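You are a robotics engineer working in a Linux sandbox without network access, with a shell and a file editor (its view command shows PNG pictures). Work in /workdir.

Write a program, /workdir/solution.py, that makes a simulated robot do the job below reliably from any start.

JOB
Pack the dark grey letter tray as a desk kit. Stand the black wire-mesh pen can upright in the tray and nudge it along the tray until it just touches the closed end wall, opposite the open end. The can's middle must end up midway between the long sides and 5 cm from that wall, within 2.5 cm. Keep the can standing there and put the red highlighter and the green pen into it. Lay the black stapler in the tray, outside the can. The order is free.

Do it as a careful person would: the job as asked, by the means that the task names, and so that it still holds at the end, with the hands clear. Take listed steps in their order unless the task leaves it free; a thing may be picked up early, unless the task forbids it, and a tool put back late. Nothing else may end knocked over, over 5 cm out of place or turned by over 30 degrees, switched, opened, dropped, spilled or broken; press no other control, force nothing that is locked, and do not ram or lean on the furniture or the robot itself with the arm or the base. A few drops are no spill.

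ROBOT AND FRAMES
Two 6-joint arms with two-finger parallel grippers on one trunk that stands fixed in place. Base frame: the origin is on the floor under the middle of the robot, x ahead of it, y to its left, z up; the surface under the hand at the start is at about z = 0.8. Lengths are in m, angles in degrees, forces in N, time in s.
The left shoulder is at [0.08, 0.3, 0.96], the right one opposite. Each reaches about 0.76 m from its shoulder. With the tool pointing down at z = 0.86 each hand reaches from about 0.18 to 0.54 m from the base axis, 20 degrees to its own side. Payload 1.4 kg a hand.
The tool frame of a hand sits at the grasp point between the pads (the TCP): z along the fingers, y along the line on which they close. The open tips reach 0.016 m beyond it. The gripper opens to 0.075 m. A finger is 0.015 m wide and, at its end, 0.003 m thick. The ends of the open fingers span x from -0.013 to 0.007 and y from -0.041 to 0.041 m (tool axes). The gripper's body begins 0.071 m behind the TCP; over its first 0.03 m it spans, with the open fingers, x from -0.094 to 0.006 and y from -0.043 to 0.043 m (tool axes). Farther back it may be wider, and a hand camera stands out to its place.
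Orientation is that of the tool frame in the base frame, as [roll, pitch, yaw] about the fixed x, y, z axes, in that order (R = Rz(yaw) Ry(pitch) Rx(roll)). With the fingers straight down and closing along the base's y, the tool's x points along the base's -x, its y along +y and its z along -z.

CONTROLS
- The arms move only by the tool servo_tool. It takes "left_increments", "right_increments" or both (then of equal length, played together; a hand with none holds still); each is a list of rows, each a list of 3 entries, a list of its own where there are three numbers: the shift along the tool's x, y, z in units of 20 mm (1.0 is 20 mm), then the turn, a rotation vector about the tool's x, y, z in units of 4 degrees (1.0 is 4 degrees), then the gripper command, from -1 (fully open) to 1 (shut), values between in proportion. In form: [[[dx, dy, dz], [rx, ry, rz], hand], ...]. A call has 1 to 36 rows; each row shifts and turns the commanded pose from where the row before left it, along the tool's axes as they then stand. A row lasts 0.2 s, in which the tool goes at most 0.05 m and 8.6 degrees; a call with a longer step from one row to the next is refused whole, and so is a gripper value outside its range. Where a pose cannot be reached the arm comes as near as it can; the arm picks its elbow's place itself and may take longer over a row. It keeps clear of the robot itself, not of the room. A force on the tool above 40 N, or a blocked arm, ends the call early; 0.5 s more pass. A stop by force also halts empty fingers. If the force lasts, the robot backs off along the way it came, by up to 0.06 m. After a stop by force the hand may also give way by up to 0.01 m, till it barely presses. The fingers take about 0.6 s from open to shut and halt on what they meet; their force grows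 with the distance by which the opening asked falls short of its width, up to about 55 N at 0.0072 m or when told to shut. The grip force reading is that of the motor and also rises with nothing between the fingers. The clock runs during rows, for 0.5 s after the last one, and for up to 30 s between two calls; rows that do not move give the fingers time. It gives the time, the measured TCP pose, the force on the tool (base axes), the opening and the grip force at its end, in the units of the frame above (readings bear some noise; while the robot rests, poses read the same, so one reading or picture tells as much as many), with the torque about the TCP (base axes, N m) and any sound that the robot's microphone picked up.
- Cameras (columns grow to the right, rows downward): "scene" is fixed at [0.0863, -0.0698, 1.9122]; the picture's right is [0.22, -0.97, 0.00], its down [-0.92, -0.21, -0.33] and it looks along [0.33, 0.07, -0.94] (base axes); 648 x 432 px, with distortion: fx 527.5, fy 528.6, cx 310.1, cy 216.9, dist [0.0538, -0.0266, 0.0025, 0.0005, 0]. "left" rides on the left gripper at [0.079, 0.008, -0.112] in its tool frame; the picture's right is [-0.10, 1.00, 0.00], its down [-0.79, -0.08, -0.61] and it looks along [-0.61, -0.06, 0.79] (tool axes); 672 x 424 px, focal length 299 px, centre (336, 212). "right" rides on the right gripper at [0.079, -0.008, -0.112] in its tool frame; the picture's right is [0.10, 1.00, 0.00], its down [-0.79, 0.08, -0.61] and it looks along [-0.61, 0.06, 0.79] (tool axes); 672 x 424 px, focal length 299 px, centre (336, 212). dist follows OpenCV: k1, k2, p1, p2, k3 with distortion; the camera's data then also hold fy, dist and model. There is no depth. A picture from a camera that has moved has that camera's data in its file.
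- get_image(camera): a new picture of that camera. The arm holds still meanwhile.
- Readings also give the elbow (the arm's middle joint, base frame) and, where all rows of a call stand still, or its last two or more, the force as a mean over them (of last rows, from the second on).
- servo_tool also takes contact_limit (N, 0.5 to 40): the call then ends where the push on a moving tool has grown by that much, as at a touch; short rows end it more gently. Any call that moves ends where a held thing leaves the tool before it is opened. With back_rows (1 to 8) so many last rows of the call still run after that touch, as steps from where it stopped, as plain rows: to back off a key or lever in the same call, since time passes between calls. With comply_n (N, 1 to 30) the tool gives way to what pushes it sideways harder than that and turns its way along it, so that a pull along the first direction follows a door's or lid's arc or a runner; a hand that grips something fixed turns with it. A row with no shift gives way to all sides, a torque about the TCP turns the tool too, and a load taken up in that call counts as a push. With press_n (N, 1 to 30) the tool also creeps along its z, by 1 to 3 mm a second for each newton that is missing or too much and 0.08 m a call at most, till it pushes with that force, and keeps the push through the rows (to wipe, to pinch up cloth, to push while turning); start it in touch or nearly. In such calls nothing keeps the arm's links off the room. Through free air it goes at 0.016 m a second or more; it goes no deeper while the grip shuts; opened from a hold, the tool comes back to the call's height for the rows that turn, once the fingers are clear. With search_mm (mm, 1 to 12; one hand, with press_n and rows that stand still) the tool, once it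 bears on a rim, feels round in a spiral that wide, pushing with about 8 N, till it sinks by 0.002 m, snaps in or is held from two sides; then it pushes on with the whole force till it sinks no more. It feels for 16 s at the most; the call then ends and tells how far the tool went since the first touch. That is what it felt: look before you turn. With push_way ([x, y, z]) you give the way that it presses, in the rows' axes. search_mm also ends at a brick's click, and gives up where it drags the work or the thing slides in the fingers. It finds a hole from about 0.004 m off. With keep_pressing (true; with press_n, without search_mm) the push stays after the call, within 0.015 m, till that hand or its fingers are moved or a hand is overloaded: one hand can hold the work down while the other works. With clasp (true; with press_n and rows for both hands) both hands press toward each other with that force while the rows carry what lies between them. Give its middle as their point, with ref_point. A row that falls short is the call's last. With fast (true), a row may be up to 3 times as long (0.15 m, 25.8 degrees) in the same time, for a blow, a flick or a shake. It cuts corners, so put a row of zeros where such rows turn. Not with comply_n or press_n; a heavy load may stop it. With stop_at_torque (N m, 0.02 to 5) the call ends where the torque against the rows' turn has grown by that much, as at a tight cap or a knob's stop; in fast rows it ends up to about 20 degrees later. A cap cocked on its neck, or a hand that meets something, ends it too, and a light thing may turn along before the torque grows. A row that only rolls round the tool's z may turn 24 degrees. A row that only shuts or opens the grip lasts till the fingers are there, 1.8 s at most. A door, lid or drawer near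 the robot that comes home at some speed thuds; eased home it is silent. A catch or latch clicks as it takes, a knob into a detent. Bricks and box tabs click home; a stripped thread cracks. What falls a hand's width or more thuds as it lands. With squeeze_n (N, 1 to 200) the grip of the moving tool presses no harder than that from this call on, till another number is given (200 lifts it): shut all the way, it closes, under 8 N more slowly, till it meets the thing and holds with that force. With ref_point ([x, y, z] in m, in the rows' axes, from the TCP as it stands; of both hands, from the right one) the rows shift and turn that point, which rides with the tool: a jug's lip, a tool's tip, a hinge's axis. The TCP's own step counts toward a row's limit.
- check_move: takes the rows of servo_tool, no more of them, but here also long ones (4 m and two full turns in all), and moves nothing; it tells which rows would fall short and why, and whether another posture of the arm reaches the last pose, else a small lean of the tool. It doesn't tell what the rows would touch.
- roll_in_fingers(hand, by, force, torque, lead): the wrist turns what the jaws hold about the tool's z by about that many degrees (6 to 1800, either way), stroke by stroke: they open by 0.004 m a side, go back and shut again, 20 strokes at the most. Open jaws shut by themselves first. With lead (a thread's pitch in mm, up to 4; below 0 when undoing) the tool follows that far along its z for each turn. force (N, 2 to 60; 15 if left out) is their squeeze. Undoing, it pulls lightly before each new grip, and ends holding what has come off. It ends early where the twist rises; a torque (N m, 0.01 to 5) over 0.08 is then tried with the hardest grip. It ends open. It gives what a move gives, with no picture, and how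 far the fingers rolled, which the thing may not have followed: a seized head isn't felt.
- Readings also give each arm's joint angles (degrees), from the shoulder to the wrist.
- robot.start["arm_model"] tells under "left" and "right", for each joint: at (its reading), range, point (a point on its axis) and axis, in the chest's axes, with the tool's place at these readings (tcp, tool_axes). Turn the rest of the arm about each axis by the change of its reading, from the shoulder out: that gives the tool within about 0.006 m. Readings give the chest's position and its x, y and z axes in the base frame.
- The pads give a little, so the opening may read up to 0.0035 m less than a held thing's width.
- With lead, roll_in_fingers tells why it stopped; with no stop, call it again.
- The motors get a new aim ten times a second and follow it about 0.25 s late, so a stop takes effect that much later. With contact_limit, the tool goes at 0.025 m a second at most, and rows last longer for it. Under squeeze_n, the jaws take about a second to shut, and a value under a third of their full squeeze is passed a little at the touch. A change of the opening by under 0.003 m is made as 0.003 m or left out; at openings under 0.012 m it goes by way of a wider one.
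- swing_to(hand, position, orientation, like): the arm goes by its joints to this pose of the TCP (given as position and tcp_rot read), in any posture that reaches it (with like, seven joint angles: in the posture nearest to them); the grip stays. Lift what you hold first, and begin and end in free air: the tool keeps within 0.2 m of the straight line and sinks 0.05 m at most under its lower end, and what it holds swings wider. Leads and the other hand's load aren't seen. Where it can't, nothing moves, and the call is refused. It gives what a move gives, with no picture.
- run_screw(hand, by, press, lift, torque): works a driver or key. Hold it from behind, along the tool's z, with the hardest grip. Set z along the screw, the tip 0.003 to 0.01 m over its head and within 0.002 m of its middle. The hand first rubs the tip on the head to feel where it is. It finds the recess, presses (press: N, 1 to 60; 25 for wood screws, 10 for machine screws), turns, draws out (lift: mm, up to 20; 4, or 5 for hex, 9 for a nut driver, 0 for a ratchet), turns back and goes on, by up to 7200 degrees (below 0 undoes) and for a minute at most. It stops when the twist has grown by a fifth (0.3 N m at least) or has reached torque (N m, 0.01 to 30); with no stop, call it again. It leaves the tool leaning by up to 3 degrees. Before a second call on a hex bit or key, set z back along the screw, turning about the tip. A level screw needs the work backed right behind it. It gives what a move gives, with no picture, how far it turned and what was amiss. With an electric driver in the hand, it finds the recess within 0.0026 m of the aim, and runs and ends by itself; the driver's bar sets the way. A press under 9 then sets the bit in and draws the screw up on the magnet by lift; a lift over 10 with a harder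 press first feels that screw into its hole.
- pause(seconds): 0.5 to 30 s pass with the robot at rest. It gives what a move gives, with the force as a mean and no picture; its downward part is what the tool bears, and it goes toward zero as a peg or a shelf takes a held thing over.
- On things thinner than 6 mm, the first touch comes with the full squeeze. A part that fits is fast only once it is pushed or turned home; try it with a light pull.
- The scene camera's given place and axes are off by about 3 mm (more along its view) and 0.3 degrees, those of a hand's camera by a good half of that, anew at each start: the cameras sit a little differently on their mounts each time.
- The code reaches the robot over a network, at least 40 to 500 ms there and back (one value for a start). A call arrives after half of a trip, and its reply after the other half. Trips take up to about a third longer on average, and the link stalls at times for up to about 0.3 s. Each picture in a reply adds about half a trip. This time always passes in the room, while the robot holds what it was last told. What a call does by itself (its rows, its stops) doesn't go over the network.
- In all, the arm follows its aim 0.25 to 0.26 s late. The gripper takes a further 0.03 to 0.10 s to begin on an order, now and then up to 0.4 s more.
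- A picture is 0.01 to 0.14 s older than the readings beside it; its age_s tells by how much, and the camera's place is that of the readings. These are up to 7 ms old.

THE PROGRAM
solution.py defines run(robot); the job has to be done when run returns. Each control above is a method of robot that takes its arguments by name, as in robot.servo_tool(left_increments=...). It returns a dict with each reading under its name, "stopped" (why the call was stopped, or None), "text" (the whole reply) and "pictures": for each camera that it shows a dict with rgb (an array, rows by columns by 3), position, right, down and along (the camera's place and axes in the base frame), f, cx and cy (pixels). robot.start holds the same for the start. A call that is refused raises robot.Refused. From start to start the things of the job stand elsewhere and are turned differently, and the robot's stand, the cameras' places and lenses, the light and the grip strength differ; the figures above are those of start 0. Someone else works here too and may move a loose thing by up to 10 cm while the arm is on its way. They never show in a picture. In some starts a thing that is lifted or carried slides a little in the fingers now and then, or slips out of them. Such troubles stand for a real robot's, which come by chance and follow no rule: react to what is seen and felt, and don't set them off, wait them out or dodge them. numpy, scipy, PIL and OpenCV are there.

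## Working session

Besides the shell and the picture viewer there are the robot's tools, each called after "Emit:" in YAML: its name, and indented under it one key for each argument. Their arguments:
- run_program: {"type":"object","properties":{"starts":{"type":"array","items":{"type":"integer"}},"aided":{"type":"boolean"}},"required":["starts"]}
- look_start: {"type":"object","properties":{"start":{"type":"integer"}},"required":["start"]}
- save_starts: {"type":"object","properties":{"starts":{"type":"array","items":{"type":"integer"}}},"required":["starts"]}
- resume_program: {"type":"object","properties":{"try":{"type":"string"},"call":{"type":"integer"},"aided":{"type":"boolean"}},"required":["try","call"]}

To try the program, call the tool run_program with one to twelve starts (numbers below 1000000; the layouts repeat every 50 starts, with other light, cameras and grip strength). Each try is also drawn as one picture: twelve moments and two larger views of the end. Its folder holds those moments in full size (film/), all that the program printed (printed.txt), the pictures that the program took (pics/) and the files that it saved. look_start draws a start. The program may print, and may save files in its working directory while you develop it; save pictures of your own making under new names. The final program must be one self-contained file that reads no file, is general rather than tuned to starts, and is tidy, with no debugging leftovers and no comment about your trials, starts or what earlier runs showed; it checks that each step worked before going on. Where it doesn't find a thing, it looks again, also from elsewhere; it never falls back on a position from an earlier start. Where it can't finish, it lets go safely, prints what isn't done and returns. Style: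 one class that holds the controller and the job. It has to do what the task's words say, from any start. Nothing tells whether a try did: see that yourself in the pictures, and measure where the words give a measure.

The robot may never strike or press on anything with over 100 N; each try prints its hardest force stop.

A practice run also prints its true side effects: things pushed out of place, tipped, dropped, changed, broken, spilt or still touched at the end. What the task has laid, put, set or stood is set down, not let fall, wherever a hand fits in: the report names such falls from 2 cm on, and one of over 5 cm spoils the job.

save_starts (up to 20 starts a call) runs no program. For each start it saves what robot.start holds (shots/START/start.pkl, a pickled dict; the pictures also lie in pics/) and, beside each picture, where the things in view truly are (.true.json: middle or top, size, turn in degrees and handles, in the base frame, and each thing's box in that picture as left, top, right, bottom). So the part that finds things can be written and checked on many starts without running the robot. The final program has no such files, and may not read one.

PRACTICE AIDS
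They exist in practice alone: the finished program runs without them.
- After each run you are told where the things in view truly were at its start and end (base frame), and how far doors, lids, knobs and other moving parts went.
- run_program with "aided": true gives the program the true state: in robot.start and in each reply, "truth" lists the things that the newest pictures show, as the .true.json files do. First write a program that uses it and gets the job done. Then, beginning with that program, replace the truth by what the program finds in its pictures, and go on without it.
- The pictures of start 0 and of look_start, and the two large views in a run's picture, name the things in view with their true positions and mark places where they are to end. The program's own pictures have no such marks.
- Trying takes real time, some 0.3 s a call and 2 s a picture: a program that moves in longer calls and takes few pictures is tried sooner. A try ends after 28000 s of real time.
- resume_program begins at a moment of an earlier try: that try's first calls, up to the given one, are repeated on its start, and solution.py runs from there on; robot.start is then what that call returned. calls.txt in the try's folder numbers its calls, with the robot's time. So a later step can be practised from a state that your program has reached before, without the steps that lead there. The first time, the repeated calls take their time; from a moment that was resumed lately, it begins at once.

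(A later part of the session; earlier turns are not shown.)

```bash
cd /workdir && cat src/d_job.py
```

```text
    # ------------------------------------------------------------------ grasps and places

    @staticmethod
    def grasps(key):
        """The tool poses of a hold in the thing's frame, and what each costs."""
        name, tip = HOLDS[key].thing, DOWN @ pose(z=-FINGERTIP)
        if key == 'can':
            tilt, side = grid(np.arange(0, 73, 4.), [-1, 1])
            depth = np.interp(tilt, [0, 25, 45, 65, 72], [0.022, 0.025, 0.025, 0.018, 0.014])
            ahead = np.interp(tilt, [0, 25, 45, 65, 72], [-0.01, 0, 0.013, 0.024, 0.027])
            cost = ((tilt - 25) / 35) ** 2
            return pose(ahead, side * 0.037, CAN_HEIGHT - depth, pitch=-tilt) @ tip, cost
        if key == 'flank':
            heading, lean = grid([0, 180], np.arange(-20, 51, 10.))
            height = CAN_RADIUS + 0.014 + 0.006 * np.abs(np.sin(np.radians(lean)))
            return inv(LYING) @ pose(x=-0.006, yaw=heading) @ pose(z=height, pitch=-lean) @ tip, 2 + (lean / 30) ** 2
        length, width, _ = SIZES[name]
        if name == 'stapler':
            heading, along, lean = grid([0, 180], [-0.04, -0.026, -0.012, 0, 0.015, 0.03], [-20, -10, 0, 10, 20, 30, 38, 44, 49, 53, 57])
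            height = np.interp(lean, [30, 53], [0.026, 0.034])
            cost = ((along - 0.004) / 0.03) ** 2 + (lean / 55) ** 2
            return pose(yaw=heading) @ pose(along, 0, height, pitch=-lean) @ tip, cost
        end = length / 2 - (0.023 if name == 'pen' else 0.018)
        alongs, sideways = ([end, 0], 14) if key == name else (np.linspace(-end, end, 7), 28)
        heading, along, lean, aside = grid([0, 180], alongs, [-24, -16, -8, 0, 12, 24, 36, 46],
                                           np.arange(-sideways, sideways + 1, 7))
        sine = np.abs(np.sin(np.radians([aside, lean])))
        depth = width / 2 - (width / 2 + 0.003) * sine[0] - 0.005 * sine[1]
        cost = (aside / (500 * width + 6)) ** 2 * (1 if key == name else 0.5) + (lean / 50) ** 2 + (key != name)
        return pose(z=width / 2, yaw=heading, roll=aside) @ pose(along, 0, -depth, pitch=-lean) @ tip, cost

    def rate_stands(self, arm, hold, frames, grasps, held):
        """Cost [grasp, frame] of taking or setting down a thing at the frames, the tool poses and the ways out."""
        name, level = hold.thing, upright(frames @ inv(hold.rest))
        tools = frames @ pose(yaw=hold.spins)[:, None, None] @ grasps[:, None]
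        ways = hold.lift * np.where(level[:, None], [0, 0, 1], 0.6 * frames[:, :3, 2] + [0, 0, 0.2])
        width, touch = hold.release if held else hold.opening, ('table', 'floor', 'gear', name)
        cost = self.rate(arm, tools, width, touch, name if held else None, grasps[:, None], ways)
        if not level.all():
            cost += self.rate(arm, tools, width, (name,)) / 4 + self.rate(arm, shift(ways) @ tools, width, (name,)) / 4
        best = cost.argmin(0)[None]
        return (np.take_along_axis(cost, best, 0)[0], np.take_along_axis(tools, best[..., None, None], 0)[0],
                np.broadcast_to(ways, cost.shape[1:] + (3,)))

    def free_side(self, arm):
        """Where in the can a pen goes: away from the other pen or, if it is the first, away from the hand."""
        can, sides = spot(self.things['can']), circle(0.011, 0, 24)
        taken = [apply(self.things[name], self.balls(name)[0]) for name in PENS if name in self.done] or [arm.root[None]]
        return sides[norm((can + sides[:, None] - taken[0])[..., :2], axis=-1).min(1).argmax()]

    def rate_insertions(self, arm, name, grasps, count):
        """Cost [grasp, try] of holding a pen in the can with its tip on the bottom, the tool poses and the ways out.

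        The tip passes the rim close to the middle, a little on the hand's side, as a pen droops away from the hand.
        """
        length, width, _ = SIZES[name]
        can = spot(self.things['can'])
        heading = bearing(can - arm.root)
        ends = apply(inv(grasps), [[-length / 2, 0, width / 2], [length / 2, 0, width / 2]])
        tip = ends[np.arange(len(ends)), ends[..., 0].argmax(1)]
        down = (2 * tip - ends.sum(1)) / length
        hanging = pose(pitch=-np.degrees(np.arctan2(down[:, 0], down[:, 2]))) @ DOWN @ shift(-(tip - 0.045 * down))
        turn, pitch, roll = np.random.default_rng(1).normal(0, [20, 10, 6], (count, 3)).T
        frames = pose(*(can + self.free_side(arm) + [0, 0, CAN_FLOOR + 0.049]), heading + turn, pitch, roll)
        ways = spot(pose(*can, heading) @ pose(-0.004, 0, CAN_HEIGHT)) - spot(frames @ pose(z=-0.045))
        ways = np.broadcast_to(0.115 * ways / norm(ways, axis=1, keepdims=True), (len(grasps), count, 3))
        tools = frames @ hanging[:, None]
        cost = self.rate(arm, tools, HOLDS[name].release, ('pens', 'floor', 'table'), way=ways)
        return cost + (pitch ** 2 + roll ** 2) / 18 ** 2, tools, ways

    def rate_can_goals(self, arm, grasps):
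        """Rates standing the can in the tray; it may lean a little at first, as it settles by itself."""
        places, costs = self.can_stands
        index, lean = grid(np.arange(len(places)), [0, -4, 4, -8, -12])
        x, y, z = apply(self.things['tray'], places)[index].T
        frames = pose(x, y, z + CAN_RADIUS * np.abs(np.sin(np.radians(lean))), np.degrees(np.arctan2(y - arm.root[1], x - arm.root[0])), lean)
        cost, tools, ways = self.rate_stands(arm, HOLDS['can'], frames, grasps, True)
        return cost + costs[index] + (lean / 7) ** 2, tools, ways

    def rate_stapler_goals(self, arm, grasps, count):
        """Rates laying the stapler in the tray, narrowing in on the best spots, which the arm keeps for next time.

        A spot is x, y and turn in the tray, a lean, and a little height that the stapler has left to settle by itself.
        """
        centres, radius = self.balls('stapler')
        high = np.array([0.13, 0.085, 180, 12, 0.01])
        spots = np.vstack([arm.spots, self.random.uniform(-high, high, (12 * count, 5)) * [1, 1, 1, 0.5, 1]])
        rounds = []
        for spread in (0.3, 0.15, 0.08, 0.04, 0):
            x, y, yaw, lean, hover = spots.T
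            height = np.maximum(hover, 0) + SIZES['stapler'][0] / 2 * np.abs(np.sin(np.radians(lean)))
            frames = pose(x, y, TRAY_FLOOR + height, yaw, lean)
            settled = apply(self.things['tray'] @ pose(x, y, TRAY_FLOOR, yaw), centres)
            gap = self.distance(settled, ('table', 'floor', 'stapler')).min(1) - radius
            keep = np.flatnonzero(self.in_tray(settled).all(1) & (gap > 0.008) & (height < 0.018))[:count + len(arm.spots)]
            cost, tools, ways = self.rate_stands(arm, HOLDS['stapler'], self.things['tray'] @ frames[keep], grasps, True)
            cost += (np.maximum(1 - gap / 0.04, 0) ** 2 + (height / 0.009) ** 2)[keep]
            rounds.append((cost, tools, ways, spots[None, keep]))
            cost, tools, ways, (spots,) = [np.concatenate(part, 1) for part in zip(*rounds)]
            best = spots[np.argsort(cost.min(0))[:8]]
            rated, spots = spots, self.random.normal(np.tile(best, (count, 1)), spread * high * [1, 1, 0.5, 3, 4])
        arm.spots = rated[np.unique(cost.argmin(1)[cost.min(1) < UNFIT])]
        return cost, tools, ways

    def rate_goals(self, arm, name, grasps):
        """Cost [grasp, try] of bringing a thing to where the job wants it, the tool poses and the ways out."""
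        count = 40 if len(grasps) > 1 else 300
        if name in PENS:
            return self.rate_insertions(arm, name, grasps, count)
        return self.rate_can_goals(arm, grasps) if name == 'can' else self.rate_stapler_goals(arm, grasps, 2 * count)

    def free_stands(self, hold, count):
        """Frames on bare table, among the job's things, where a thing can wait for a new grasp."""
        x, y, yaw = self.random.uniform([self.front, -0.25, 0], [0.62, 0.3, 360], (40 * count, 3)).T
        frames = pose(x, y, TABLE, yaw) @ hold.rest
        centres, radius = self.balls(hold.thing)
        points = apply(frames, centres)
        gap = self.distance(points, ('table', hold.thing)).min(1) - radius
        good = (gap > 0.03) & (points[..., 0].min(1) > self.front) & (self.from_clutter(points).min(1) > radius + 0.03)
        good &= frames[:, 0, 2] < 0.3
        reach = np.max([norm((spot(frames) - arm.root)[:, :2], axis=1) for arm in self.arms], 0)
        order = np.argsort(reach + self.random.uniform(0, 0.12, len(reach)))
        return frames[order[good[order]][:count]]

    def plan(self, name, direct=True):
        """The arm and the hold to take a thing, the grasps with their further costs, and a place to wait if needed."""
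        place, (grasps, own) = self.things[name][None], self.grasps(name)
        if name == 'can':
            self.can_stands = self.rate_can_stands()
        goals = [own + self.rate_goals(arm, name, grasps)[0].min(1, initial=np.inf) for arm in self.arms]
        plans = [Record(cost=np.inf)]

        def offer(arm, hold, grasps, further, stands=None):
            cost = (self.rate_stands(arm, hold, place, grasps, False)[0] + further).min(0)
            plans.append(Record(cost=cost.min(), arm=arm, hold=hold, grasps=grasps, further=further[:, cost.argmin()],
                                stands=stands if stands is None else stands[[cost.argmin()]]))

        if direct:
            for arm, goal in zip(self.arms, goals):
                offer(arm, HOLDS[name], grasps, goal[:, None])
        keys = [key for key, hold in HOLDS.items() if hold.thing == name and not (key == 'flank' and upright(place[0]))]
        for key, enough in zip(keys, (3, 4.5)):
            hold, stands = HOLDS[key], self.free_stands(HOLDS[key], 30 if name == 'can' else 250)
            if len(stands) and min(plan.cost for plan in plans) > enough:
                second = np.min([goal[:, None] + self.rate_stands(arm, HOLDS[name], stands, grasps, False)[0]
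                                 for arm, goal in zip(self.arms, goals)], (0, 1))
                firsts, costs = self.grasps(key)
                for arm in self.arms:
                    best = np.argsort(costs + self.rate_stands(arm, hold, place, firsts, False)[0][:, 0])[:80]
                    rates = self.rate_stands(arm, hold, stands, firsts[best], False)[0]
                    offer(arm, hold, firsts[best], costs[best, None] + rates + second + 1.5, stands)
        return min(plans, key=lambda plan: plan.cost)

    # ------------------------------------------------------------------ steps

    def doubted(self, name):
        """Whether a hand has missed a thing at the place where it is believed to be."""
        return any(name == other and norm(spot(self.things[name]) - place) < 0.012 for other, place in self.doubts)

    def confirm(self, arm, view, name):
        """Raises if a hand's view shows that a thing has gone. A place that has been doubted and checked is trusted."""
        fit = view.fits.get(name)
        if fit and fit.seen > 0.25 and fit.score < 0.15 and not self.doubted(name):
            arm.doubt = arm.doubt + np.diag(OFFSET_SPREAD ** 2) / 4
            self.doubts.append((name, spot(self.things[name])))
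            raise RuntimeError('the %s hand does not see the %s where it was' % (arm.name, name))

    def approach(self, arm, name, tool, way):
        """Goes to the free end of the way to a tool pose at a thing, making sure that nothing has been moved.

        Returns a function that gives the run of poses down to the thing, wherever that is then believed to be.
        """
        tie = inv(self.things[name]) @ tool

        def run():
            return self.way_out(arm, self.things[name] @ tie, way)[::-1]

        self.confirm(arm, self.show(arm, name, self.inverse(arm, run()[0])), name)
        self.travel(arm, self.inverse(arm, run()[0]))
        view = self.look()
        for other, frame in self.resting().items():
            fit = self.refine(view, other, frame, 0.004, 2)
            if self.scores.get(other, 0) > LOOKS[other].found and fit.seen > 0.6 and fit.score < 0.5 * self.scores[other]:
                raise RuntimeError('the %s is no longer where it was' % other)
        return run

    def short_of(self, arm, poses):
        """How far the hand stands short of the last of some poses, along the way that they take or in height."""
        way, miss = spot(np.array([poses[0], self.forward(arm, self.measure(arm))])) - spot(poses[-1])
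        return max(miss @ way / norm(way), miss[2])

    def land(self, arm, poses, press):
        """Follows the last part of a run to `press` beyond its end. Returns how far the hand ends short of the end."""
        self.slide(arm, poses[10:14], 0.008)
        self.slide(arm, pose(z=[0, -press / 2, -press]) @ poses[13:], 0.006, press > 0)
        return self.short_of(arm, poses[12:])

    def descend(self, arm, name, run, press):
        """Follows a run down, sighting the thing on the way, and lands. Returns how far the hand ends short."""
        for leg, pace, limit in ((slice(0, 7), 0.012, 0.015), (slice(6, 11), 0.008, 0.025)):
            self.slide(arm, run()[leg], pace)
            if name:
                if self.short_of(arm, run()[leg]) > limit:
                    raise RuntimeError('the %s hand met something on its way down' % arm.name)
                self.confirm(arm, self.sight(arm, name), name)
        return self.land(arm, run(), press)

    def pinch(self, arm, name, run):
        """Comes down on a lying pen till the fingertips feel the table, and shuts them. Returns the opening."""
        short, poses = self.descend(arm, name, run, 0.006), run()
        if 0.005 < short < 0.022:
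            # The table came early, so the pen lies nearer to the hand camera than it looked.
            line = poses[-1, :3, :3] @ HAND_CAMERA
            poses = shift(line * short / line[2]) @ poses
            self.slide(arm, poses[:9:-1])
            short = self.land(arm, poses, 0.006)
        if short > 0.014:
            raise RuntimeError('the fingers met something on the way to the ' + name)
        opening = self.jaws(arm, 0, squeeze_n=HOLDS[name].squeeze)
        for lift in (0.001, 0.004):
            # A fingertip that has caught on an edge comes free when it no longer presses down.
            if opening > HOLDS[name].span[1]:
                self.slide(arm, np.array([self.forward(arm, arm.angles), pose(z=short + lift) @ poses[-1]]), 0.004, True)
                opening = self.jaws(arm, 0)
        return opening

    def pick(self, name, plan):
        """Takes a thing and lifts it."""
        arm, hold = plan.arm, plan.hold
        cost, tools, ways = self.rate_stands(arm, hold, self.things[name][None], plan.grasps, False)
        best = np.argmin(cost[:, 0] + plan.further)
        self.jaws(arm, hold.opening)
        run = self.approach(arm, name, tools[best, 0], ways[best, 0])
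        if name in PENS:
            opening = self.pinch(arm, name, run)
        elif self.descend(arm, name, run, 0.018 * (hold is HOLDS['flank'])) < 0.014:
            opening = self.jaws(arm, 0, squeeze_n=hold.squeeze)
        else:
            raise RuntimeError('the fingers met something on the way to the ' + name)
        if not hold.span[0] < opening < hold.span[1]:
            self.jaws(arm, hold.opening)
            raise RuntimeError('the fingers missed the ' + name)
        grasp = plan.grasps[best]
        arm.load = Record(name=name, hold=hold, grasp=grasp, planned=grasp, origin=self.things[name])
        self.withdraw(arm, [0, 0, hold.lift])
        self.sight_load(arm)

    def unload(self, arm):
        """Notes that the load has left the fingers where it is now."""
        load, arm.load = arm.load, None
        frame = self.forward(arm, self.measure(arm)) @ inv(load.grasp)
        middle = apply(frame, self.balls(load.name)[0]).mean(0)
        height = TABLE + TRAY_FLOOR * self.in_tray(middle[None])[0]
        self.things[load.name] = pose(*middle[:2], height, bearing(frame[:3, :3] @ load.hold.rest[0, :3])) @ load.hold.rest

    def choose_place(self, arm, stands, limit=1.5 * UNFIT):
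        """The tool pose that sets the load down at its goal, or on the best of the stands, and the way out from it."""
        name, grasp = arm.load.name, arm.load.grasp[None]
        if stands is None:
            cost, tools, ways = self.rate_goals(arm, name, grasp)
        else:
            cost, tools, ways = self.rate_stands(arm, arm.load.hold, stands, grasp, True)
        if cost.min(initial=np.inf) > limit:
            raise RuntimeError('found no way to set the %s down' % name)
        best = np.argmin(cost[0] + norm(self.inverse(arm, tools[0]) - arm.angles, axis=1) / 200)
        return tools[0, best], ways[0, best]

    def put(self, arm, stands):
        """Sets the load down at its goal, or on one of the stands, choosing anew if it has slid in the fingers."""
        anchor = 'can' if stands is None and arm.load.name in PENS else 'tray'
        for _ in range(3):
            tool, way = self.choose_place(arm, stands)
            run = self.approach(arm, anchor, tool, way)
            if self.sight_load(arm) < 0.008:
                break
        self.descend(arm, anchor, run, 0.004 if anchor == 'can' else 0.006)
        self.release(arm, way)

    def set_down(self, arm, stands):
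        """Sets the load straight down on one of the stands, without relying on the hand camera."""
        tool, way = self.choose_place(arm, stands, 5 * UNFIT)
        run = self.way_out(arm, tool, way)[::-1]
        self.travel(arm, self.inverse(arm, run[0]))
        self.descend(arm, None, lambda: run, 0.01)
        self.release(arm, way)

    def set_aside(self, arm):
        """Puts the load back where and as it was taken, or on bare table."""
        self.rise(arm)
        arm.load.grasp = arm.load.planned
        view = self.look()
        for name, frame in self.resting().items():
            if name == 'tray' or not self.in_tray(spot(frame)):
                self.locate(view, name)
        self.set_down(arm, np.concatenate([[arm.load.origin], self.free_stands(arm.load.hold, 100)]))

    def release(self, arm, way):
        """Opens the fingers and draws them off the load."""
        opening = arm.load.hold.release
        self.unload(arm)
        self.jaws(arm, opening)
        self.withdraw(arm, way)

    def move(self, name):
        """Carries a thing to its goal, or to a place from where that can be done."""
        plan = self.plan(name)
        if plan.cost > UNFIT and name in PENS and 'stapler' in self.done and self.in_tray(spot(self.things[name])):
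            # The stapler makes room for a pen that has fallen into the tray, and is laid back last.
            clearing = self.plan('stapler', direct=False)
            if clearing.cost < plan.cost:
                name, plan = 'stapler', clearing
                self.steps.sort(key=lambda step: step == 'stapler')
        if plan.cost > 1.5 * UNFIT:
            raise RuntimeError('found no way to move the ' + name)
        self.pick(name, plan)
        if plan.hold is HOLDS['flank']:
            self.set_down(plan.arm, plan.stands)
        else:
            self.put(plan.arm, plan.stands)
        if plan.stands is None:
            self.done.add(name)

    @staticmethod
    def contacts(points, lateral, top):
        """Where along x the middle of a can at y = `lateral` stands when each point meets it; -1 if it never does."""
        ahead, aside, up = np.moveaxis(points, -1, 0)
        chord = CAN_RADIUS ** 2 - (aside - lateral) ** 2
        return np.where((chord > 0) & (up < top), ahead + np.sqrt(np.abs(chord)), -1)

    def rate_pushers(self, arm, frame, length, settings):
        """Costs and poses of hands behind the can, in a frame under the can with x along the push.

        Each row of `settings` holds tilt, swing, roll, opening and height of the tips. A good hand meets
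        the can at two places, which keeps it on course even if the height is a little off, and meets it squarely.
        """
        tilt, swing, roll, width, height = settings.T
        heading = bearing(spot(frame) - arm.root) - bearing(frame[:3, 0]) - swing / 3
        tools = pose(0, 0, height, heading, -tilt, swing) @ DOWN @ pose(z=-FINGERTIP, yaw=roll)
        cost = np.full(len(tools), np.inf)
        near = np.flatnonzero(self.leeway(arm, frame @ pose(x=-0.035) @ tools) > -8)
        fingers = apply(tools[near], self.finger_points(width[near], 20)).astype(np.float32)
        laterals = np.arange(-0.032, 0.033, 0.002, np.float32)
        curves = np.array([[self.contacts(fingers, lateral, CAN_HEIGHT + error).max(1) for lateral in laterals]
                           for error in (-0.004, 0.004)])
        guides = (np.minimum(curves[:, :-8], curves[:, 8:]) - curves[:, 4:-4]).min(0)
        best, each = guides.argmax(0) + 4, np.arange(len(near))
        guide, lateral, (short, tall) = guides.max(0), laterals[best], curves[:, best, each]
        level = fingers[each, self.contacts(fingers, lateral[:, None], CAN_HEIGHT).argmax(1), 2]
        ramp = (tall - short) / 0.008
        good = (guide > 0.0005) & (guide < 0.008) & (ramp < 2.2) & (np.abs(short) < 0.1)
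        tools[near] = pose(-(short + tall) / 2, -lateral) @ tools[near]
        near = near[good]
        cost[near] = (0.6 * ramp ** 2 + (level / 0.09) ** 2 + 1.5 * np.maximum(1 - guide / 0.003, 0) ** 2)[good]
        cost[near] += self.rate(arm, frame @ pose(x=-RUN_UP) @ tools[near], width[near], ('can', 'pens', 'table')) / 2
        cost[near] += self.rate(arm, frame @ pose(x=length) @ tools[near], width[near], ('can', 'pens', 'table'))
        return cost, tools

    def push_end(self, aside):
        return spot(self.things['tray'] @ pose(CAN_AT_WALL + OVERSHOOT, aside, TRAY_FLOOR))

    def plan_push(self, start, aside=0):
        """The best hand to push a can from `start` to the closed end, `aside` of its middle, with pose and opening."""
        end = self.push_end(aside)
        frame, length = pose(*start[:2], end[2], bearing(end - start)), norm((end - start)[:2])
        low, high = np.array([[0, -55, -112, 0.025, 0.03], [85, 55, 112, 0.06, CAN_HEIGHT - 0.008]])
        believed, self.things['can'] = self.things['can'], frame
        options = []
        for arm in self.arms:
            settings = self.random.uniform(low, high, (4000, 5))
            for spread in (0.1, 0.05, 0.025, 0):
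                cost, tools = self.rate_pushers(arm, frame, length, settings)
                best = np.argsort(cost)[:12]
                options.append(Record(cost=cost[best[0]] + (aside / 0.008) ** 2, arm=arm, tool=frame @ tools[best[0]],
                                      width=settings[best[0], 3], way=frame[:3, 0], aside=aside))
                settings = np.clip(self.random.normal(np.tile(settings[best], (30, 1)), spread * (high - low)), low, high)
        self.things['can'] = believed
        return min(options, key=lambda option: option.cost)

    def rate_can_stands(self):
        """Places in the tray from which the can may be nudged home, and the cost of each nudge."""
        places, costs = [], []
        for slant, length in ((0, 0.068), (0, 0.05), (30, 0.068), (-30, 0.068), (52, 0.072), (-52, 0.072)):
            places.append(spot(pose(CAN_AT_WALL, 0, TRAY_FLOOR, slant) @ pose(-length)))
            push = self.plan_push(apply(self.things['tray'], places[-1])[0])
            costs.append(min(push.cost, UNFIT) + (slant / 35) ** 2 + 0.5 * (length < 0.06))
        return np.array(places), np.array(costs) - min(costs)

    def shortfall(self, push):
        """How far the hand, as it truly stands, leaves the can short of the end of a push."""
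        tool = inv(pose(*self.push_end(push.aside), bearing(push.way))) @ self.forward(push.arm, self.measure(push.arm))
        return -self.contacts(apply(tool, self.finger_points(push.width, 20)), 0, CAN_HEIGHT).max()

    def can_is_home(self, gap):
        """Whether the can stands midway between the long sides and within `gap` of the closed end."""
        x, y, _ = spot(inv(self.things['tray']) @ self.things['can'])
        return x > CAN_AT_WALL - gap and abs(y) < 0.012 + gap

    def nudge(self):
        """Pushes the standing can along the tray until it meets the closed end; stands it anew if it can't be pushed."""
        start = spot(self.things['can'])
        x, y, _ = spot(inv(self.things['tray']) @ self.things['can'])
        asides = np.r_[0, -0.008, 0.008, y + (CAN_AT_WALL + OVERSHOOT - x) * np.array([-1.4, -0.6, 0, 0.6, 1.4])]
        push = min((self.plan_push(start, aside) for aside in asides if abs(aside) < 0.016), key=lambda push: push.cost)
        if push.cost > 4 and self.can_is_home(LOOSE_TOUCH):
            self.done.add('nudge')
        elif push.cost < UNFIT:
            self.push_can(push, start)
            self.done.add('nudge')
        else:
            self.move('can')

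    def push_can(self, push, start):
        arm, lift = push.arm, [0, 0, TABLE + CAN_HEIGHT + 0.06 - spot(push.tool)[2]]
        self.jaws(arm, push.width)
        run = self.approach(arm, 'can', shift(-RUN_UP * push.way) @ push.tool, lift)
        if self.descend(arm, 'can', run, 0) > 0.014:
            raise RuntimeError('the fingers met something beside the can')
        way = max(((self.push_end(push.aside) - place) * [1, 1, 0] for place in (start, spot(self.things['can']))), key=norm)
        poses = shift(np.linspace(0, way + RUN_UP * push.way, 16)) @ run()[-1]
        self.slide(arm, poses[:4], 0.005)
        self.slide(arm, poses[3:12], 0.005)
        self.slide(arm, poses[11:], 0.003, True)
        short = self.shortfall(push) - OVERSHOOT
        if 0.001 < short < 0.015:
            self.slide(arm, shift(np.linspace(0, (short + 0.002) * push.way, 4)) @ poses[-1], 0.003, True)
        self.things['can'] = self.things['tray'] @ pose(CAN_AT_WALL, push.aside, TRAY_FLOOR)
        self.withdraw(arm, -0.012 * push.way)
        self.withdraw(arm, lift)
```

```bash
cd /workdir && cat src/e_tail.py; cat dev/debug.py; cat dev/build.sh; cat dev/ev.sh dev/lg.sh
```

```text
    # ------------------------------------------------------------------ the job

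    def in_tray(self, points):
        return 'tray' in self.things and (np.abs(apply(inv(self.things['tray']), points)[..., :2]) < TRAY_INSIDE).all(-1)

    def check(self, name, place, reach, hands=2):
        """Looks for a thing around a place with the hand cameras, first in the views that this survey has taken."""
        if any(self.locate(view, name, place, reach) for view in self.close_ups):
            return True
        around = np.vstack([circle(0.09, 0, 12), circle(0.04, 0.03, 8), circle(0.05, 0.11, 6)])
        for arm in sorted(self.arms, key=lambda arm: norm(place - arm.root))[:hands]:
            self.travel(arm, self.viewpoint(arm, name, place + around))
            self.close_ups.append(self.sight(arm, 'tray', alone=True))
            self.park(arm)
            if self.locate(self.close_ups[-1], name, place, reach):
                return True
        return False

    def find(self, scene, name):
        """Finds a thing anew. A hand has to see it where one missed it before or where the scene camera sees poorly."""
        def place():
            return ground(name, self.things[name])

        def dim():
            return name in ('can', 'stapler') and (self.in_tray(place()) or not upright(self.things[name]))

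        before, wrong = dict(self.things), []
        if name in before and dim() and self.check(name, place(), 0.08):
            return
        while len(wrong) < 3 and self.locate(scene, name, wrong=wrong):
            if not (dim() or self.doubted(name)) or self.check(name, place(), 0.08):
                return
            wrong.append(place())
            self.things = dict(before)
        if name in before and self.check(name, place(), 0.15):
            return
        self.things.pop(name, None)
        self.done.discard(name)
        if self.tries['search', name] < 3:
            self.tries['search', name] += 1
            any(self.check(name, np.array([x, y, TABLE]), 0.18, 1) for x in (0.4, 0.62) for y in (0, 0.25, -0.25))

    def calibrate(self):
        """Shows the tray to both hands, to learn where they truly are and which of its ends is closed."""
        views = [self.look()]
        for arm in self.arms:
            toward = bearing(spot(self.things['tray']) - arm.root)
            for side in (-1, 1):
                near = np.array([toward + 12 * side, 20 + 10 * side, 85, 40 - 15 * side, -15 * side, 25 * side])
                views.append(self.show(arm, 'tray', near))
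            self.park(arm)
        frames = [fit.frame for view in views for fit in self.search(view, 'tray')[:2]]
        best = max(frames, key=lambda frame: sum(self.refine(view, 'tray', frame, 0.008, 2).whole for view in views))
        if norm(apply(best, [[0.1, 0, 0]]) - apply(self.things['tray'], [[0.1, 0, 0]])) > 0.02:
            self.things['tray'] = self.refine(views[0], 'tray', best, 0.008, 2).frame
            for arm in self.arms:
                arm.doubt = arm.doubt + np.diag(OFFSET_SPREAD ** 2) / 2

    def survey(self):
        """Finds all things anew, with the arms out of the way, and strikes out the steps that no longer hold."""
        for arm in self.arms:
            self.park(arm)
        scene, self.close_ups = self.look(), []
        for name in LOOKS:
            self.find(scene, name)
            frame = self.things.get(name)
            if frame is None or not (self.in_tray(spot(frame)) and (name in PENS or upright(frame))):
                self.done.discard(name)
        if 'tray' not in self.things:
            raise RuntimeError('the tray was not found')
        self.scores = {name: self.refine(scene, name, frame, 0.004, 2).score for name, frame in self.resting().items()}
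        self.front = self.front or min(spot(frame)[0] for frame in self.things.values())
        self.first_places = {**self.things, **self.first_places}
        self.map_clutter(scene)
        first_check = self.tries['nudge'] < 2 and not self.done & set(SIZES)
        if 'can' not in self.done or not self.can_is_home(TOUCH if first_check else LOOSE_TOUCH):
            self.done.discard('nudge')

    def recover(self):
        """Takes up from where the arms stand, and frees the hands after a trouble."""
        for arm in self.arms:
            arm.angles, arm.lag = self.measure(arm), np.zeros(6)
        for arm in self.arms:
            if arm.load:
                self.set_aside(arm)
            elif arm.width == 0:
                self.jaws(arm, 0.045)

    def next_step(self):
        """The first step that is still open and can be tried, or None."""
        for step in self.steps:
            ready = (step in self.things or step == 'nudge') and (step in ('can', 'stapler') or 'can' in self.done)
            if ready and step not in self.done and self.tries[step] < 8:
                return step
        return None

    def run(self):
        for _ in range(30):
            try:
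                self.recover()
                self.survey()
                step = self.next_step() if self.tries['calibration'] else 'calibration'
                if step is None:
                    break
                self.tries[step] += 1
                if step == 'calibration':
                    self.calibrate()
                elif step == 'nudge':
                    self.nudge()
                else:
                    self.move(step)
            except (RuntimeError, self.robot.Refused) as trouble:
                print('Trouble:', trouble)
        try:
            self.recover()
            for arm in self.arms:
                self.park(arm)
        except (RuntimeError, self.robot.Refused) as trouble:
            print('Trouble:', trouble)
        left = [step for step in STEPS if step not in self.done]
        print('Not done: ' + ', '.join(left) if left else 'The desk kit is packed.')


def run(robot):
    DeskKit(robot).run()


PRESET = {}
SABOTAGE = {}
import pickle, traceback, time as _time
NAMES = {'can': 'pen pot', 'highlighter': 'highlighter', 'pen': 'pen', 'stapler': 'stapler'}
np.set_printoptions(suppress=True, linewidth=200, precision=3)
LOG = open('log.txt', 'w')


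def say(*a):
    print(*a, file=LOG, flush=True)


def mm(v):
    return '[%s]' % ' '.join('%.0f' % x for x in np.asarray(v) * 1e3)


class Tap:
    def __init__(s, robot):
        s.r, s.start, s.truth, s.calls, s.last, s.time = robot, robot.start, {}, 0, None, 0
        s.held, s.Refused = None, robot.Refused
        s.note(robot.start)
        if 'arm_model' not in s.start or len(s.start.get('pictures', {})) < 3:
            s.start = dict(robot.start, arm_model={'left': {'point': [[0.06, 0.3, -0.0409], [0.08, 0.3, 0.0], [0.08, 0.3, 0.0], [0.1986, 0.3003, 0.2359], [0.4409, 0.3008, 0.1658], [0.4811, 0.3009, 0.0921], [0.4419, 0.3006, 0.0565]]}, 'right': {'point': [[0.06, -0.3, -0.0409], [0.08, -0.2999, 0.0], [0.08, -0.2999, 0.0], [0.1993, -0.2993, 0.2355], [0.4412, -0.2982, 0.1641], [0.4797, -0.2981, 0.0896], [0.4398, -0.2985, 0.0548]]}})
            s.start['pictures'] = {c: s.get_image(camera=c)['pictures'][c] for c in ('scene', 'left', 'right')}

    def note(s, reply):
        s.last = reply
        s.time = reply.get('time', s.time)
        for t in reply.get('truth', []):
            old = s.truth.get(t['name'])
            s.truth[t['name']] = t
            if old and t['name'] != s.held and t['name'] not in ('stapler arm', 'top letter tray'):
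                a, b = [np.array(v.get('centre', v.get('top'))) for v in (old, t)]
                if norm(a - b) > 0.0018:
                    say('  MOVED #%d' % s.calls, t['name'], mm(a), 'by', mm(b - a), 'yaw', old.get('yaw'), t.get('yaw'), 'tilt', t.get('tilt'))
        return reply

    def __getattr__(s, name):
        def call(**k):
            s.calls += 1
            return s.note(getattr(s.r, name)(**k))
        return call


class Debug(DeskKit):
    def __init__(s, robot):
        s.data, s.moves = [], []
        DeskKit.__init__(s, Tap(robot))
        vars(s).update(PRESET)

    def true(s):
        T, out = s.robot.truth, {}
        t = T.get('letter tray') or T.get('top letter tray')
        if t:
            c = t.get('centre', t.get('top'))
            out['tray'] = pose(c[0], c[1], 0.8, t['yaw'] + 90)
        for n, k in NAMES.items():
            if k in T:
                out[n] = pose(*T[k]['centre'][:2], T[k]['foot_top_z'][0], T[k]['yaw'])
        return out

    def tell(s, name):
        t = s.robot.truth.get(NAMES.get(name, 'letter tray'))
        return t and '%s yaw %s tilt %s foot %s' % (mm(t.get('centre', t.get('top'))), t.get('yaw'), t.get('tilt'), t.get('foot_top_z', [0])[0])

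    def err(s, name, frame):
        T = s.true()
        if name not in T:
            return ''
        return mm((spot(frame) - spot(T[name]))[:2]) + ('' if name == 'can' else '%+.0f' % bearing((inv(T[name]) @ frame)[:3, 0]))

    def where(s):
        return '<'.join(f.name for f in traceback.extract_stack()[-3:-9:-1] if f.name not in ('follow', 'slide', 'run', '<module>', 'command', 'sight', 'look', 'move'))[:32]

    def look(s, arm=None):
        view = DeskKit.look(s, arm)
        cam = arm.name if arm else 'scene'
        tag = traceback.extract_stack()[-2].name
        if tag != 'viewpoint':
            s.data.append(dict(cam=cam, call=s.robot.calls, pic=s.robot.last['pictures'][cam], truth=dict(s.robot.truth), reading={k: v for k, v in s.reading.items() if k not in ('pictures', 'truth', 'text')},
                               things=dict(s.things), done=set(s.done), tag=tag, target=getattr(s, 'target', None), where=s.where(), scores=dict(s.scores), held=s.held() if tag == 'sight_load' else None,
                               arms=[dict(offset=a.offset.copy(), doubt=a.doubt.copy(), sighted=a.sighted, load=a.load and dict(vars(a.load))) for a in s.arms]))
        return view

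    def held(s):
        return getattr(s, 'last_load', None)

    def held_err(s, arm, grasp):
        n = arm.load.name
        if NAMES[n] not in s.robot.truth:
            return ''
        t, f = s.robot.truth[NAMES[n]], s.forward(arm, s.measure(arm)) @ inv(grasp)
        c = apply(f, [[0, 0, {'can': 0.049, 'stapler': 0.016, 'pen': 0.005, 'highlighter': 0.0085}[n]]])[0]
        if n in PENS:
            return 'held-err %s slope %.0f/%.0f' % (mm(c - t['centre']), np.degrees(np.arcsin(abs(f[2, 0]))), np.degrees(np.arcsin(np.clip((t['foot_top_z'][1] - t['foot_top_z'][0] - 0.6 * SIZES[n][1]) / SIZES[n][0], 0, 1))))
        return 'held-err %s tilt %.0f/%s' % (mm(c - t['centre']), np.degrees(np.arccos(f[2, 2].clip(-1, 1))), t.get('tilt'))

    def command(s, arm, rows, **k):
        s.robot.held = arm.load and NAMES[arm.load.name]
        try:
            DeskKit.command(s, arm, rows, **k)
        except RuntimeError:
            say('  STOP #%d' % s.robot.calls, s.where(), s.reading['text'][:300].replace('\n', ' | '))
            raise
        m, w = s.forward(arm, s.measure(arm)), s.forward(arm, arm.angles)
        s.moves.append(dict(arm=arm.name, call=s.robot.calls, aim=s.inverse(arm, arm.aim), got=s.inverse(arm, s.read_tool(arm)), slack=arm.slack.copy(), lag=arm.lag.copy(), want=arm.angles - arm.offset, rows=len(rows),
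                            tag=s.where(), load=arm.load and dict(vars(arm.load)), truth=dict(s.robot.truth), joints=s.reading[arm.name + '_joint angles'], force=s.reading[arm.name + '_contact_force']))
        o = '    #%d t%.0f %s %s n%d at %s e%s a%.1f F%s w%.4f' % (s.robot.calls, s.robot.time, arm.name[0], s.where(), len(rows), mm(spot(m)), mm(spot(m) - spot(w)),
                                                  np.degrees(Rotation.from_matrix((inv(w) @ m)[:3, :3]).magnitude()), mm(np.array(s.reading[arm.name + '_contact_force']) / 1e3), s.reading[arm.name + '_opening'])
        extra = s.reading['text'].split('time:')[0].strip()
        say(o, s.held_err(arm, arm.load.grasp) if arm.load else '', extra[:200] if extra not in ('', 'done') else '')

    def travel(s, arm, goal):
        n = arm.load and arm.load.name
        if SABOTAGE.get(n) and getattr(s, 'final', False):
            SABOTAGE[n] -= 1
            share = np.random.default_rng().uniform(*SABOTAGE['share'])
            keep = DeskKit.follow
            s.follow = lambda arm, path, pace: keep(s, arm, path[:int(share * len(path)) + 1], pace)
            try:
                DeskKit.travel(s, arm, goal)
            finally:
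                del s.follow
            say('  SABOTAGE', n, '%.2f' % share, s.tell(n))
            s.unload(arm)
            s.jaws(arm, 0.06 if n == 'stapler' else 0.035)
            s.jaws(arm, arm.width)
            say('  SABOTAGED', n, s.tell(n))
            raise RuntimeError('sabotage')
        DeskKit.travel(s, arm, goal)

    def put(s, arm, stands):
        s.final = stands is None
        try:
            DeskKit.put(s, arm, stands)
        finally:
            s.final = False

    def sight(s, arm, target, **k):
        before = s.forward(arm, s.measure(arm))
        s.target = target, k
        view = DeskKit.sight(s, arm, target, **k)
        say('  sight #%d' % s.robot.calls, arm.name[0], s.where(), view.angles.round().astype(int), 'off', arm.offset.round(1), 'jump', mm(spot(s.forward(arm, s.measure(arm))) - spot(before)),
            ' '.join('%s%s %.2f/%.1f%s' % ('*' * (n == target), n[:3], f.score, f.seen, s.err(n, s.things[n])) for n, f in view.fits.items()))
        return view

    def sight_load(s, arm):
        s.last_load = dict(vars(arm.load))
        try:
            r = DeskKit.sight_load(s, arm)
        finally:
            d = inv(arm.load.grasp) @ s.last_load['grasp']
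            say('  load #%d' % s.robot.calls, arm.load.name, '%.2f/%.1f' % (s.judged.score, s.judged.seen), 'change', mm(spot(d)), Rotation.from_matrix(d[:3, :3]).as_euler('xyz', degrees=True).round(), 'before', s.held_err(arm, s.last_load['grasp']), 'after', s.held_err(arm, arm.load.grasp))
        return r

    def judge(s, *a):
        s.judged = DeskKit.judge(s, *a)
        return s.judged

    def find_resting(s, *a):
        s.fit = DeskKit.find_resting(s, *a)
        return s.fit

    def locate(s, view, name, *a, **k):
        ok = DeskKit.locate(s, view, name, *a, **k)
        f = s.things.get(name)
        s.located.append('%s%s %s' % (name[:3], '^' * view.close, ('%.2f/%.1f%s%s' % (s.fit.score, s.fit.seen, s.err(name, f if upright(f) else f @ pose(z=0.049)), '' if upright(f) else ' FALLEN %.0f' % bearing(f[:3, 2])) if s.fit else 'in can') if ok else '-'))
        return ok

    def plan(s, name, **k):
        p = DeskKit.plan(s, name, **k)
        if not np.isfinite(p.cost):
            say('PLAN', name, 'inf')
            return p
        say('PLAN', name, [key for key in HOLDS if HOLDS[key] is p.hold][0].replace(name, '') + p.arm.name, round(p.cost, 1), 'stand', None if p.stands is None else mm(spot(p.stands[0])))
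        return p

    def place(s, name):
        return spot(inv(s.things['tray']) @ s.things[name])

    def push_can(s, p, start):
        say('NUDGE from', mm(s.place('can')), p.arm.name[0], round(p.cost, 1), 'w%.0f' % (p.width * 1e3), 'a%.0f' % (p.aside * 1e3))
        say('  push', s.inverse(p.arm, p.tool).round(), mm(spot(p.tool)))
        DeskKit.push_can(s, p, start)

    def shortfall(s, push):
        r = DeskKit.shortfall(s, push)
        say('  pushed_to %.1f' % (-r * 1e3))
        return r

    def land(s, arm, poses, press):
        r = DeskKit.land(s, arm, poses, press)
        say('  landed %.0f' % (r * 1e3))
        return r

    def release(s, arm, way):
        n = arm.load.name
        say('  release', n, s.tell(n))
        DeskKit.release(s, arm, way)
        say('  released', n, s.tell(n))

    def recover(s):
        DeskKit.recover(s)

    def survey(s):
        s.located = []
        try:
            DeskKit.survey(s)
        finally:
            T = s.true()
            say('SURVEY #%d' % s.robot.calls, ' | '.join(s.located), sorted(s.done), 'can in tray', mm(s.place('can')) if 'can' in s.things and 'tray' in s.things else '', 'true', mm(spot(inv(T['tray']) @ T['can'])) if 'can' in T and 'tray' in T else '')


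_print = print


def print(*a, **k):
    if k or a[0] != 'Trouble:':
        _print(*a, **k)
    if not k:
        say('PRINT', *a)


def run(robot):
    job = Debug(robot)
    try:
        job.run()
    except Exception:
        say(traceback.format_exc())
        print(traceback.format_exc()[-600:])
    finally:
        pickle.dump((job.data, dict(job.robot.start), job.moves), open('data.pkl', 'wb'))
#!/bin/sh
cd /workdir; cat src/a_head.py src/b_motion.py src/c_vision.py src/d_job.py src/e_tail.py > solution.py
[ "$1" = debug ] && cat dev/debug.py >> solution.py
python3 -c "import ast;ast.parse(open('solution.py').read())"; wc -l solution.py
#!/bin/sh
# events only
for d in /workdir/runs/$1_start*; do echo "== $(basename $d)"; grep -h "^PRINT Tr\|STOP\|MOVED.*letter\|^NUDGE\|pushed_to\|FALLEN\|Traceback\|Error" $d/log.txt | sed 's/PRINT Trouble: //; s/was stopped: stopped in/STOP/; s/the held thing left the tool.*/slip/; s/time:.*//; s/MOVED\(.*\)letter tray.*by/tray\1/; s/yaw.*//' | cut -c1-100 | tr -s ' ' | tr '\n' ';'; echo; grep "^SURVEY" $d/log.txt | tail -1 | sed 's/.*can in tray/   end/'; done
#!/bin/sh
# brief log: lg.sh run_start [from] [to]
grep -v '^    #' /workdir/runs/$1/log.txt | grep -v '^  sight\|released' | sed "s/\['.*'\]//; s/PRINT Trouble: //; s/time:.*//; s/was stopped: stopped in/STOP/; s/the held thing left the tool.*/slip/; s/before held-err.*after//; s/held-err//" | uniq | sed -n "${2:-1},${3:-999}p" | cut -c1-190
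```

```bash
cd /workdir && dev/lg.sh 023_start34 1 60; echo ======; dev/lg.sh 023_start35 1 40
```

```text
SURVEY #5 tra 0.71/1.0[-8 -5]+0 | can 0.48/1.0[-7 -3] | sta 0.87/1.0[-9 -3]+0 | hig 0.69/1.0[-9 -2]+0 | pen 0.76/1.0[-10 -5]-2 [] can in tray [-22 229 -0] true [-23 232 0]
SURVEY #21 tra 0.72/1.0[-8 -5]+0 | can 0.47/1.0[-8 -3] | sta 0.86/1.0[-9 -3]+0 | hig 0.68/1.0[-9 -2]+0 | pen 0.75/1.0[-10 -5]-2 [] can in tray [-22 229 0] true [-23 232 0]
PLAN can right 0.2 stand None
  landed -4
  load #36 can 0.36/0.6 change [-2 -1 -2] [-3. -2. -4.]   [-1 -3 3] tilt 1/2
  SABOTAGE can 0.16 [599 -98 949] yaw 169.0 tilt 2 foot 0.898
  MOVED #39 pen pot [599 -98 949] by [114 -44 -109] yaw 169.0 -94.0 tilt 90
  MOVED #39 letter tray [585 102 804] by [0 2 0] yaw 93.0 94.0 tilt None
  MOVED #40 pen pot [713 -142 840] by [-6 -93 0] yaw -94.0 86.0 tilt 90
  SABOTAGED can [707 -235 840] yaw 86.0 tilt 90 foot 0.791
sabotage
  MOVED #41 pen pot [707 -235 840] by [-5 -88 0] yaw 86.0 86.0 tilt 90
SURVEY #72 tra 0.71/1.0[-8 -5]-0 | can - | can^ - | can^ - | can^ - | can^ - | can^ - | can^ - | can^ - | can^ - | can^ - | can^ - | can^ - | can^ - | can^ - | can^ - | can^ - | can^ - | can
PLAN can flankright 9.3 stand [449 -190 840]
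  MOVED #85 pen pot [702 -324 840] by [2 1 0] yaw 86.0 87.0 tilt 90
  landed -8
  load #87 can 0.48/0.9 change [-0 0 0] [0. 0. 0.]   [0 -11 -6] tilt 88/89
  landed -7
  release can [476 -225 846] yaw 150.0 tilt 88 foot 0.804
  MOVED #94 pen pot [476 -225 846] by [-1 -1 59] yaw 150.0 148.0 tilt 88
  MOVED #95 pen pot [475 -226 905] by [-6 -2 27] yaw 148.0 171.0 tilt 88
  MOVED #96 pen pot [469 -228 932] by [-239 -273 75] yaw 171.0 -67.0 tilt 99
  MOVED #99 pen pot [230 -501 1007] by [169 536 19] yaw -67.0 -104.0 tilt 92
  MOVED #101 pen pot [399 35 1026] by [-167 -537 -20] yaw -104.0 -68.0 tilt 99
  MOVED #107 pen pot [231 -503 1005] by [254 376 -45] yaw -68.0 -41.0 tilt 107
  MOVED #109 pen pot [485 -127 960] by [-256 -372 42] yaw -41.0 -71.0 tilt 100
SURVEY #109 tra 0.71/1.0[-8 -5]-0 | can^ - | can^ - | can - | can^ - | can^ - | can^ 0.42/0.3[221 309] FALLEN -164 | sta 0.87/1.0[-9 -3]+0 | hig 0.68/1.0[-9 -2]+0 | pen 0.76/1.0[-10 -5]-2 []
PLAN can left 2.7 stand None
the left hand does not see the can where it was
  MOVED #119 pen pot [229 -499 1001] by [115 276 22] yaw -71.0 -40.0 tilt 120
  MOVED #121 pen pot [344 -223 1023] by [-110 -275 -23] yaw -40.0 -73.0 tilt 100
  MOVED #127 pen pot [233 -498 999] by [202 280 -67] yaw -73.0 19.0 tilt 109
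  MOVED #129 pen pot [435 -218 932] by [-203 -279 66] yaw 19.0 -69.0 tilt 100
======
SURVEY #5 tra 0.57/1.0[6 -6]+0 | can 0.42/1.0[5 -4] | sta 0.71/1.0[7 -4]+1 | hig 0.66/1.0[6 -3]+0 | pen 0.65/1.0[6 -5]+0 [] can in tray [310 -139 -0] true [313 -136 0]
SURVEY #21 tra 0.58/1.0[6 -6]+0 | can 0.42/1.0[5 -4] | sta 0.71/1.0[7 -3]+1 | hig 0.65/1.0[6 -3]+0 | pen 0.64/1.0[6 -5]+0 [] can in tray [310 -139 -0] true [313 -136 0]
PLAN can left 1.6 stand None
  landed 1
  MOVED #34 pen pot [570 -164 849] by [5 -6 2] yaw 13.0 16.0 tilt 4
  load #36 can 0.11/0.5 change [1 4 0] [  4. -10.  -0.]   [4 1 3] tilt 11/7
  SABOTAGE can 0.25 [578 -105 1010] yaw 21.0 tilt 8 foot 0.953
  MOVED #39 pen pot [578 -105 1010] by [192 -62 -170] yaw 21.0 69.0 tilt 90
  MOVED #40 pen pot [770 -167 840] by [0 4 0] yaw 69.0 70.0 tilt 90
  SABOTAGED can [770 -163 840] yaw 70.0 tilt 90 foot 0.792
sabotage
SURVEY #55 tra 0.58/1.0[6 -6]+0 | can - | can^ - | can^ - | can^ - | can^ - | can^ 0.41/0.3[-332 347] FALLEN 19 | sta 0.72/1.0[6 -4]+0 | hig 0.66/1.0[6 -3]+0 | pen 0.64/1.0[6 -6]+0 [] can in
PLAN can flankright 7.5 stand [537 -233 840]
the right hand does not see the can where it was
SURVEY #74 tra 0.58/1.0[6 -6]+0 | can^ - | can^ - | can - | can^ - | can^ - | can^ 0.41/0.3[-421 341] FALLEN -175 | sta 0.71/1.0[7 -3]+1 | hig 0.66/1.0[6 -3]+0 | pen 0.65/1.0[6 -5]+0 [] can 
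PLAN can flankright 4.8 stand [514 -249 840]
the right hand does not see the can where it was
SURVEY #90 tra 0.58/1.0[6 -6]+0 | can^ - | can^ 0.35/0.3[-334 306] FALLEN -30 | sta 0.71/1.0[6 -4]+0 | hig 0.66/1.0[6 -3]+0 | pen 0.64/1.0[6 -5]+0 [] can in tray [-58 -238 40] true [357 59 -
PLAN can flankright 4.5 stand [526 -245 840]
  landed -18
the fingers missed the can
```

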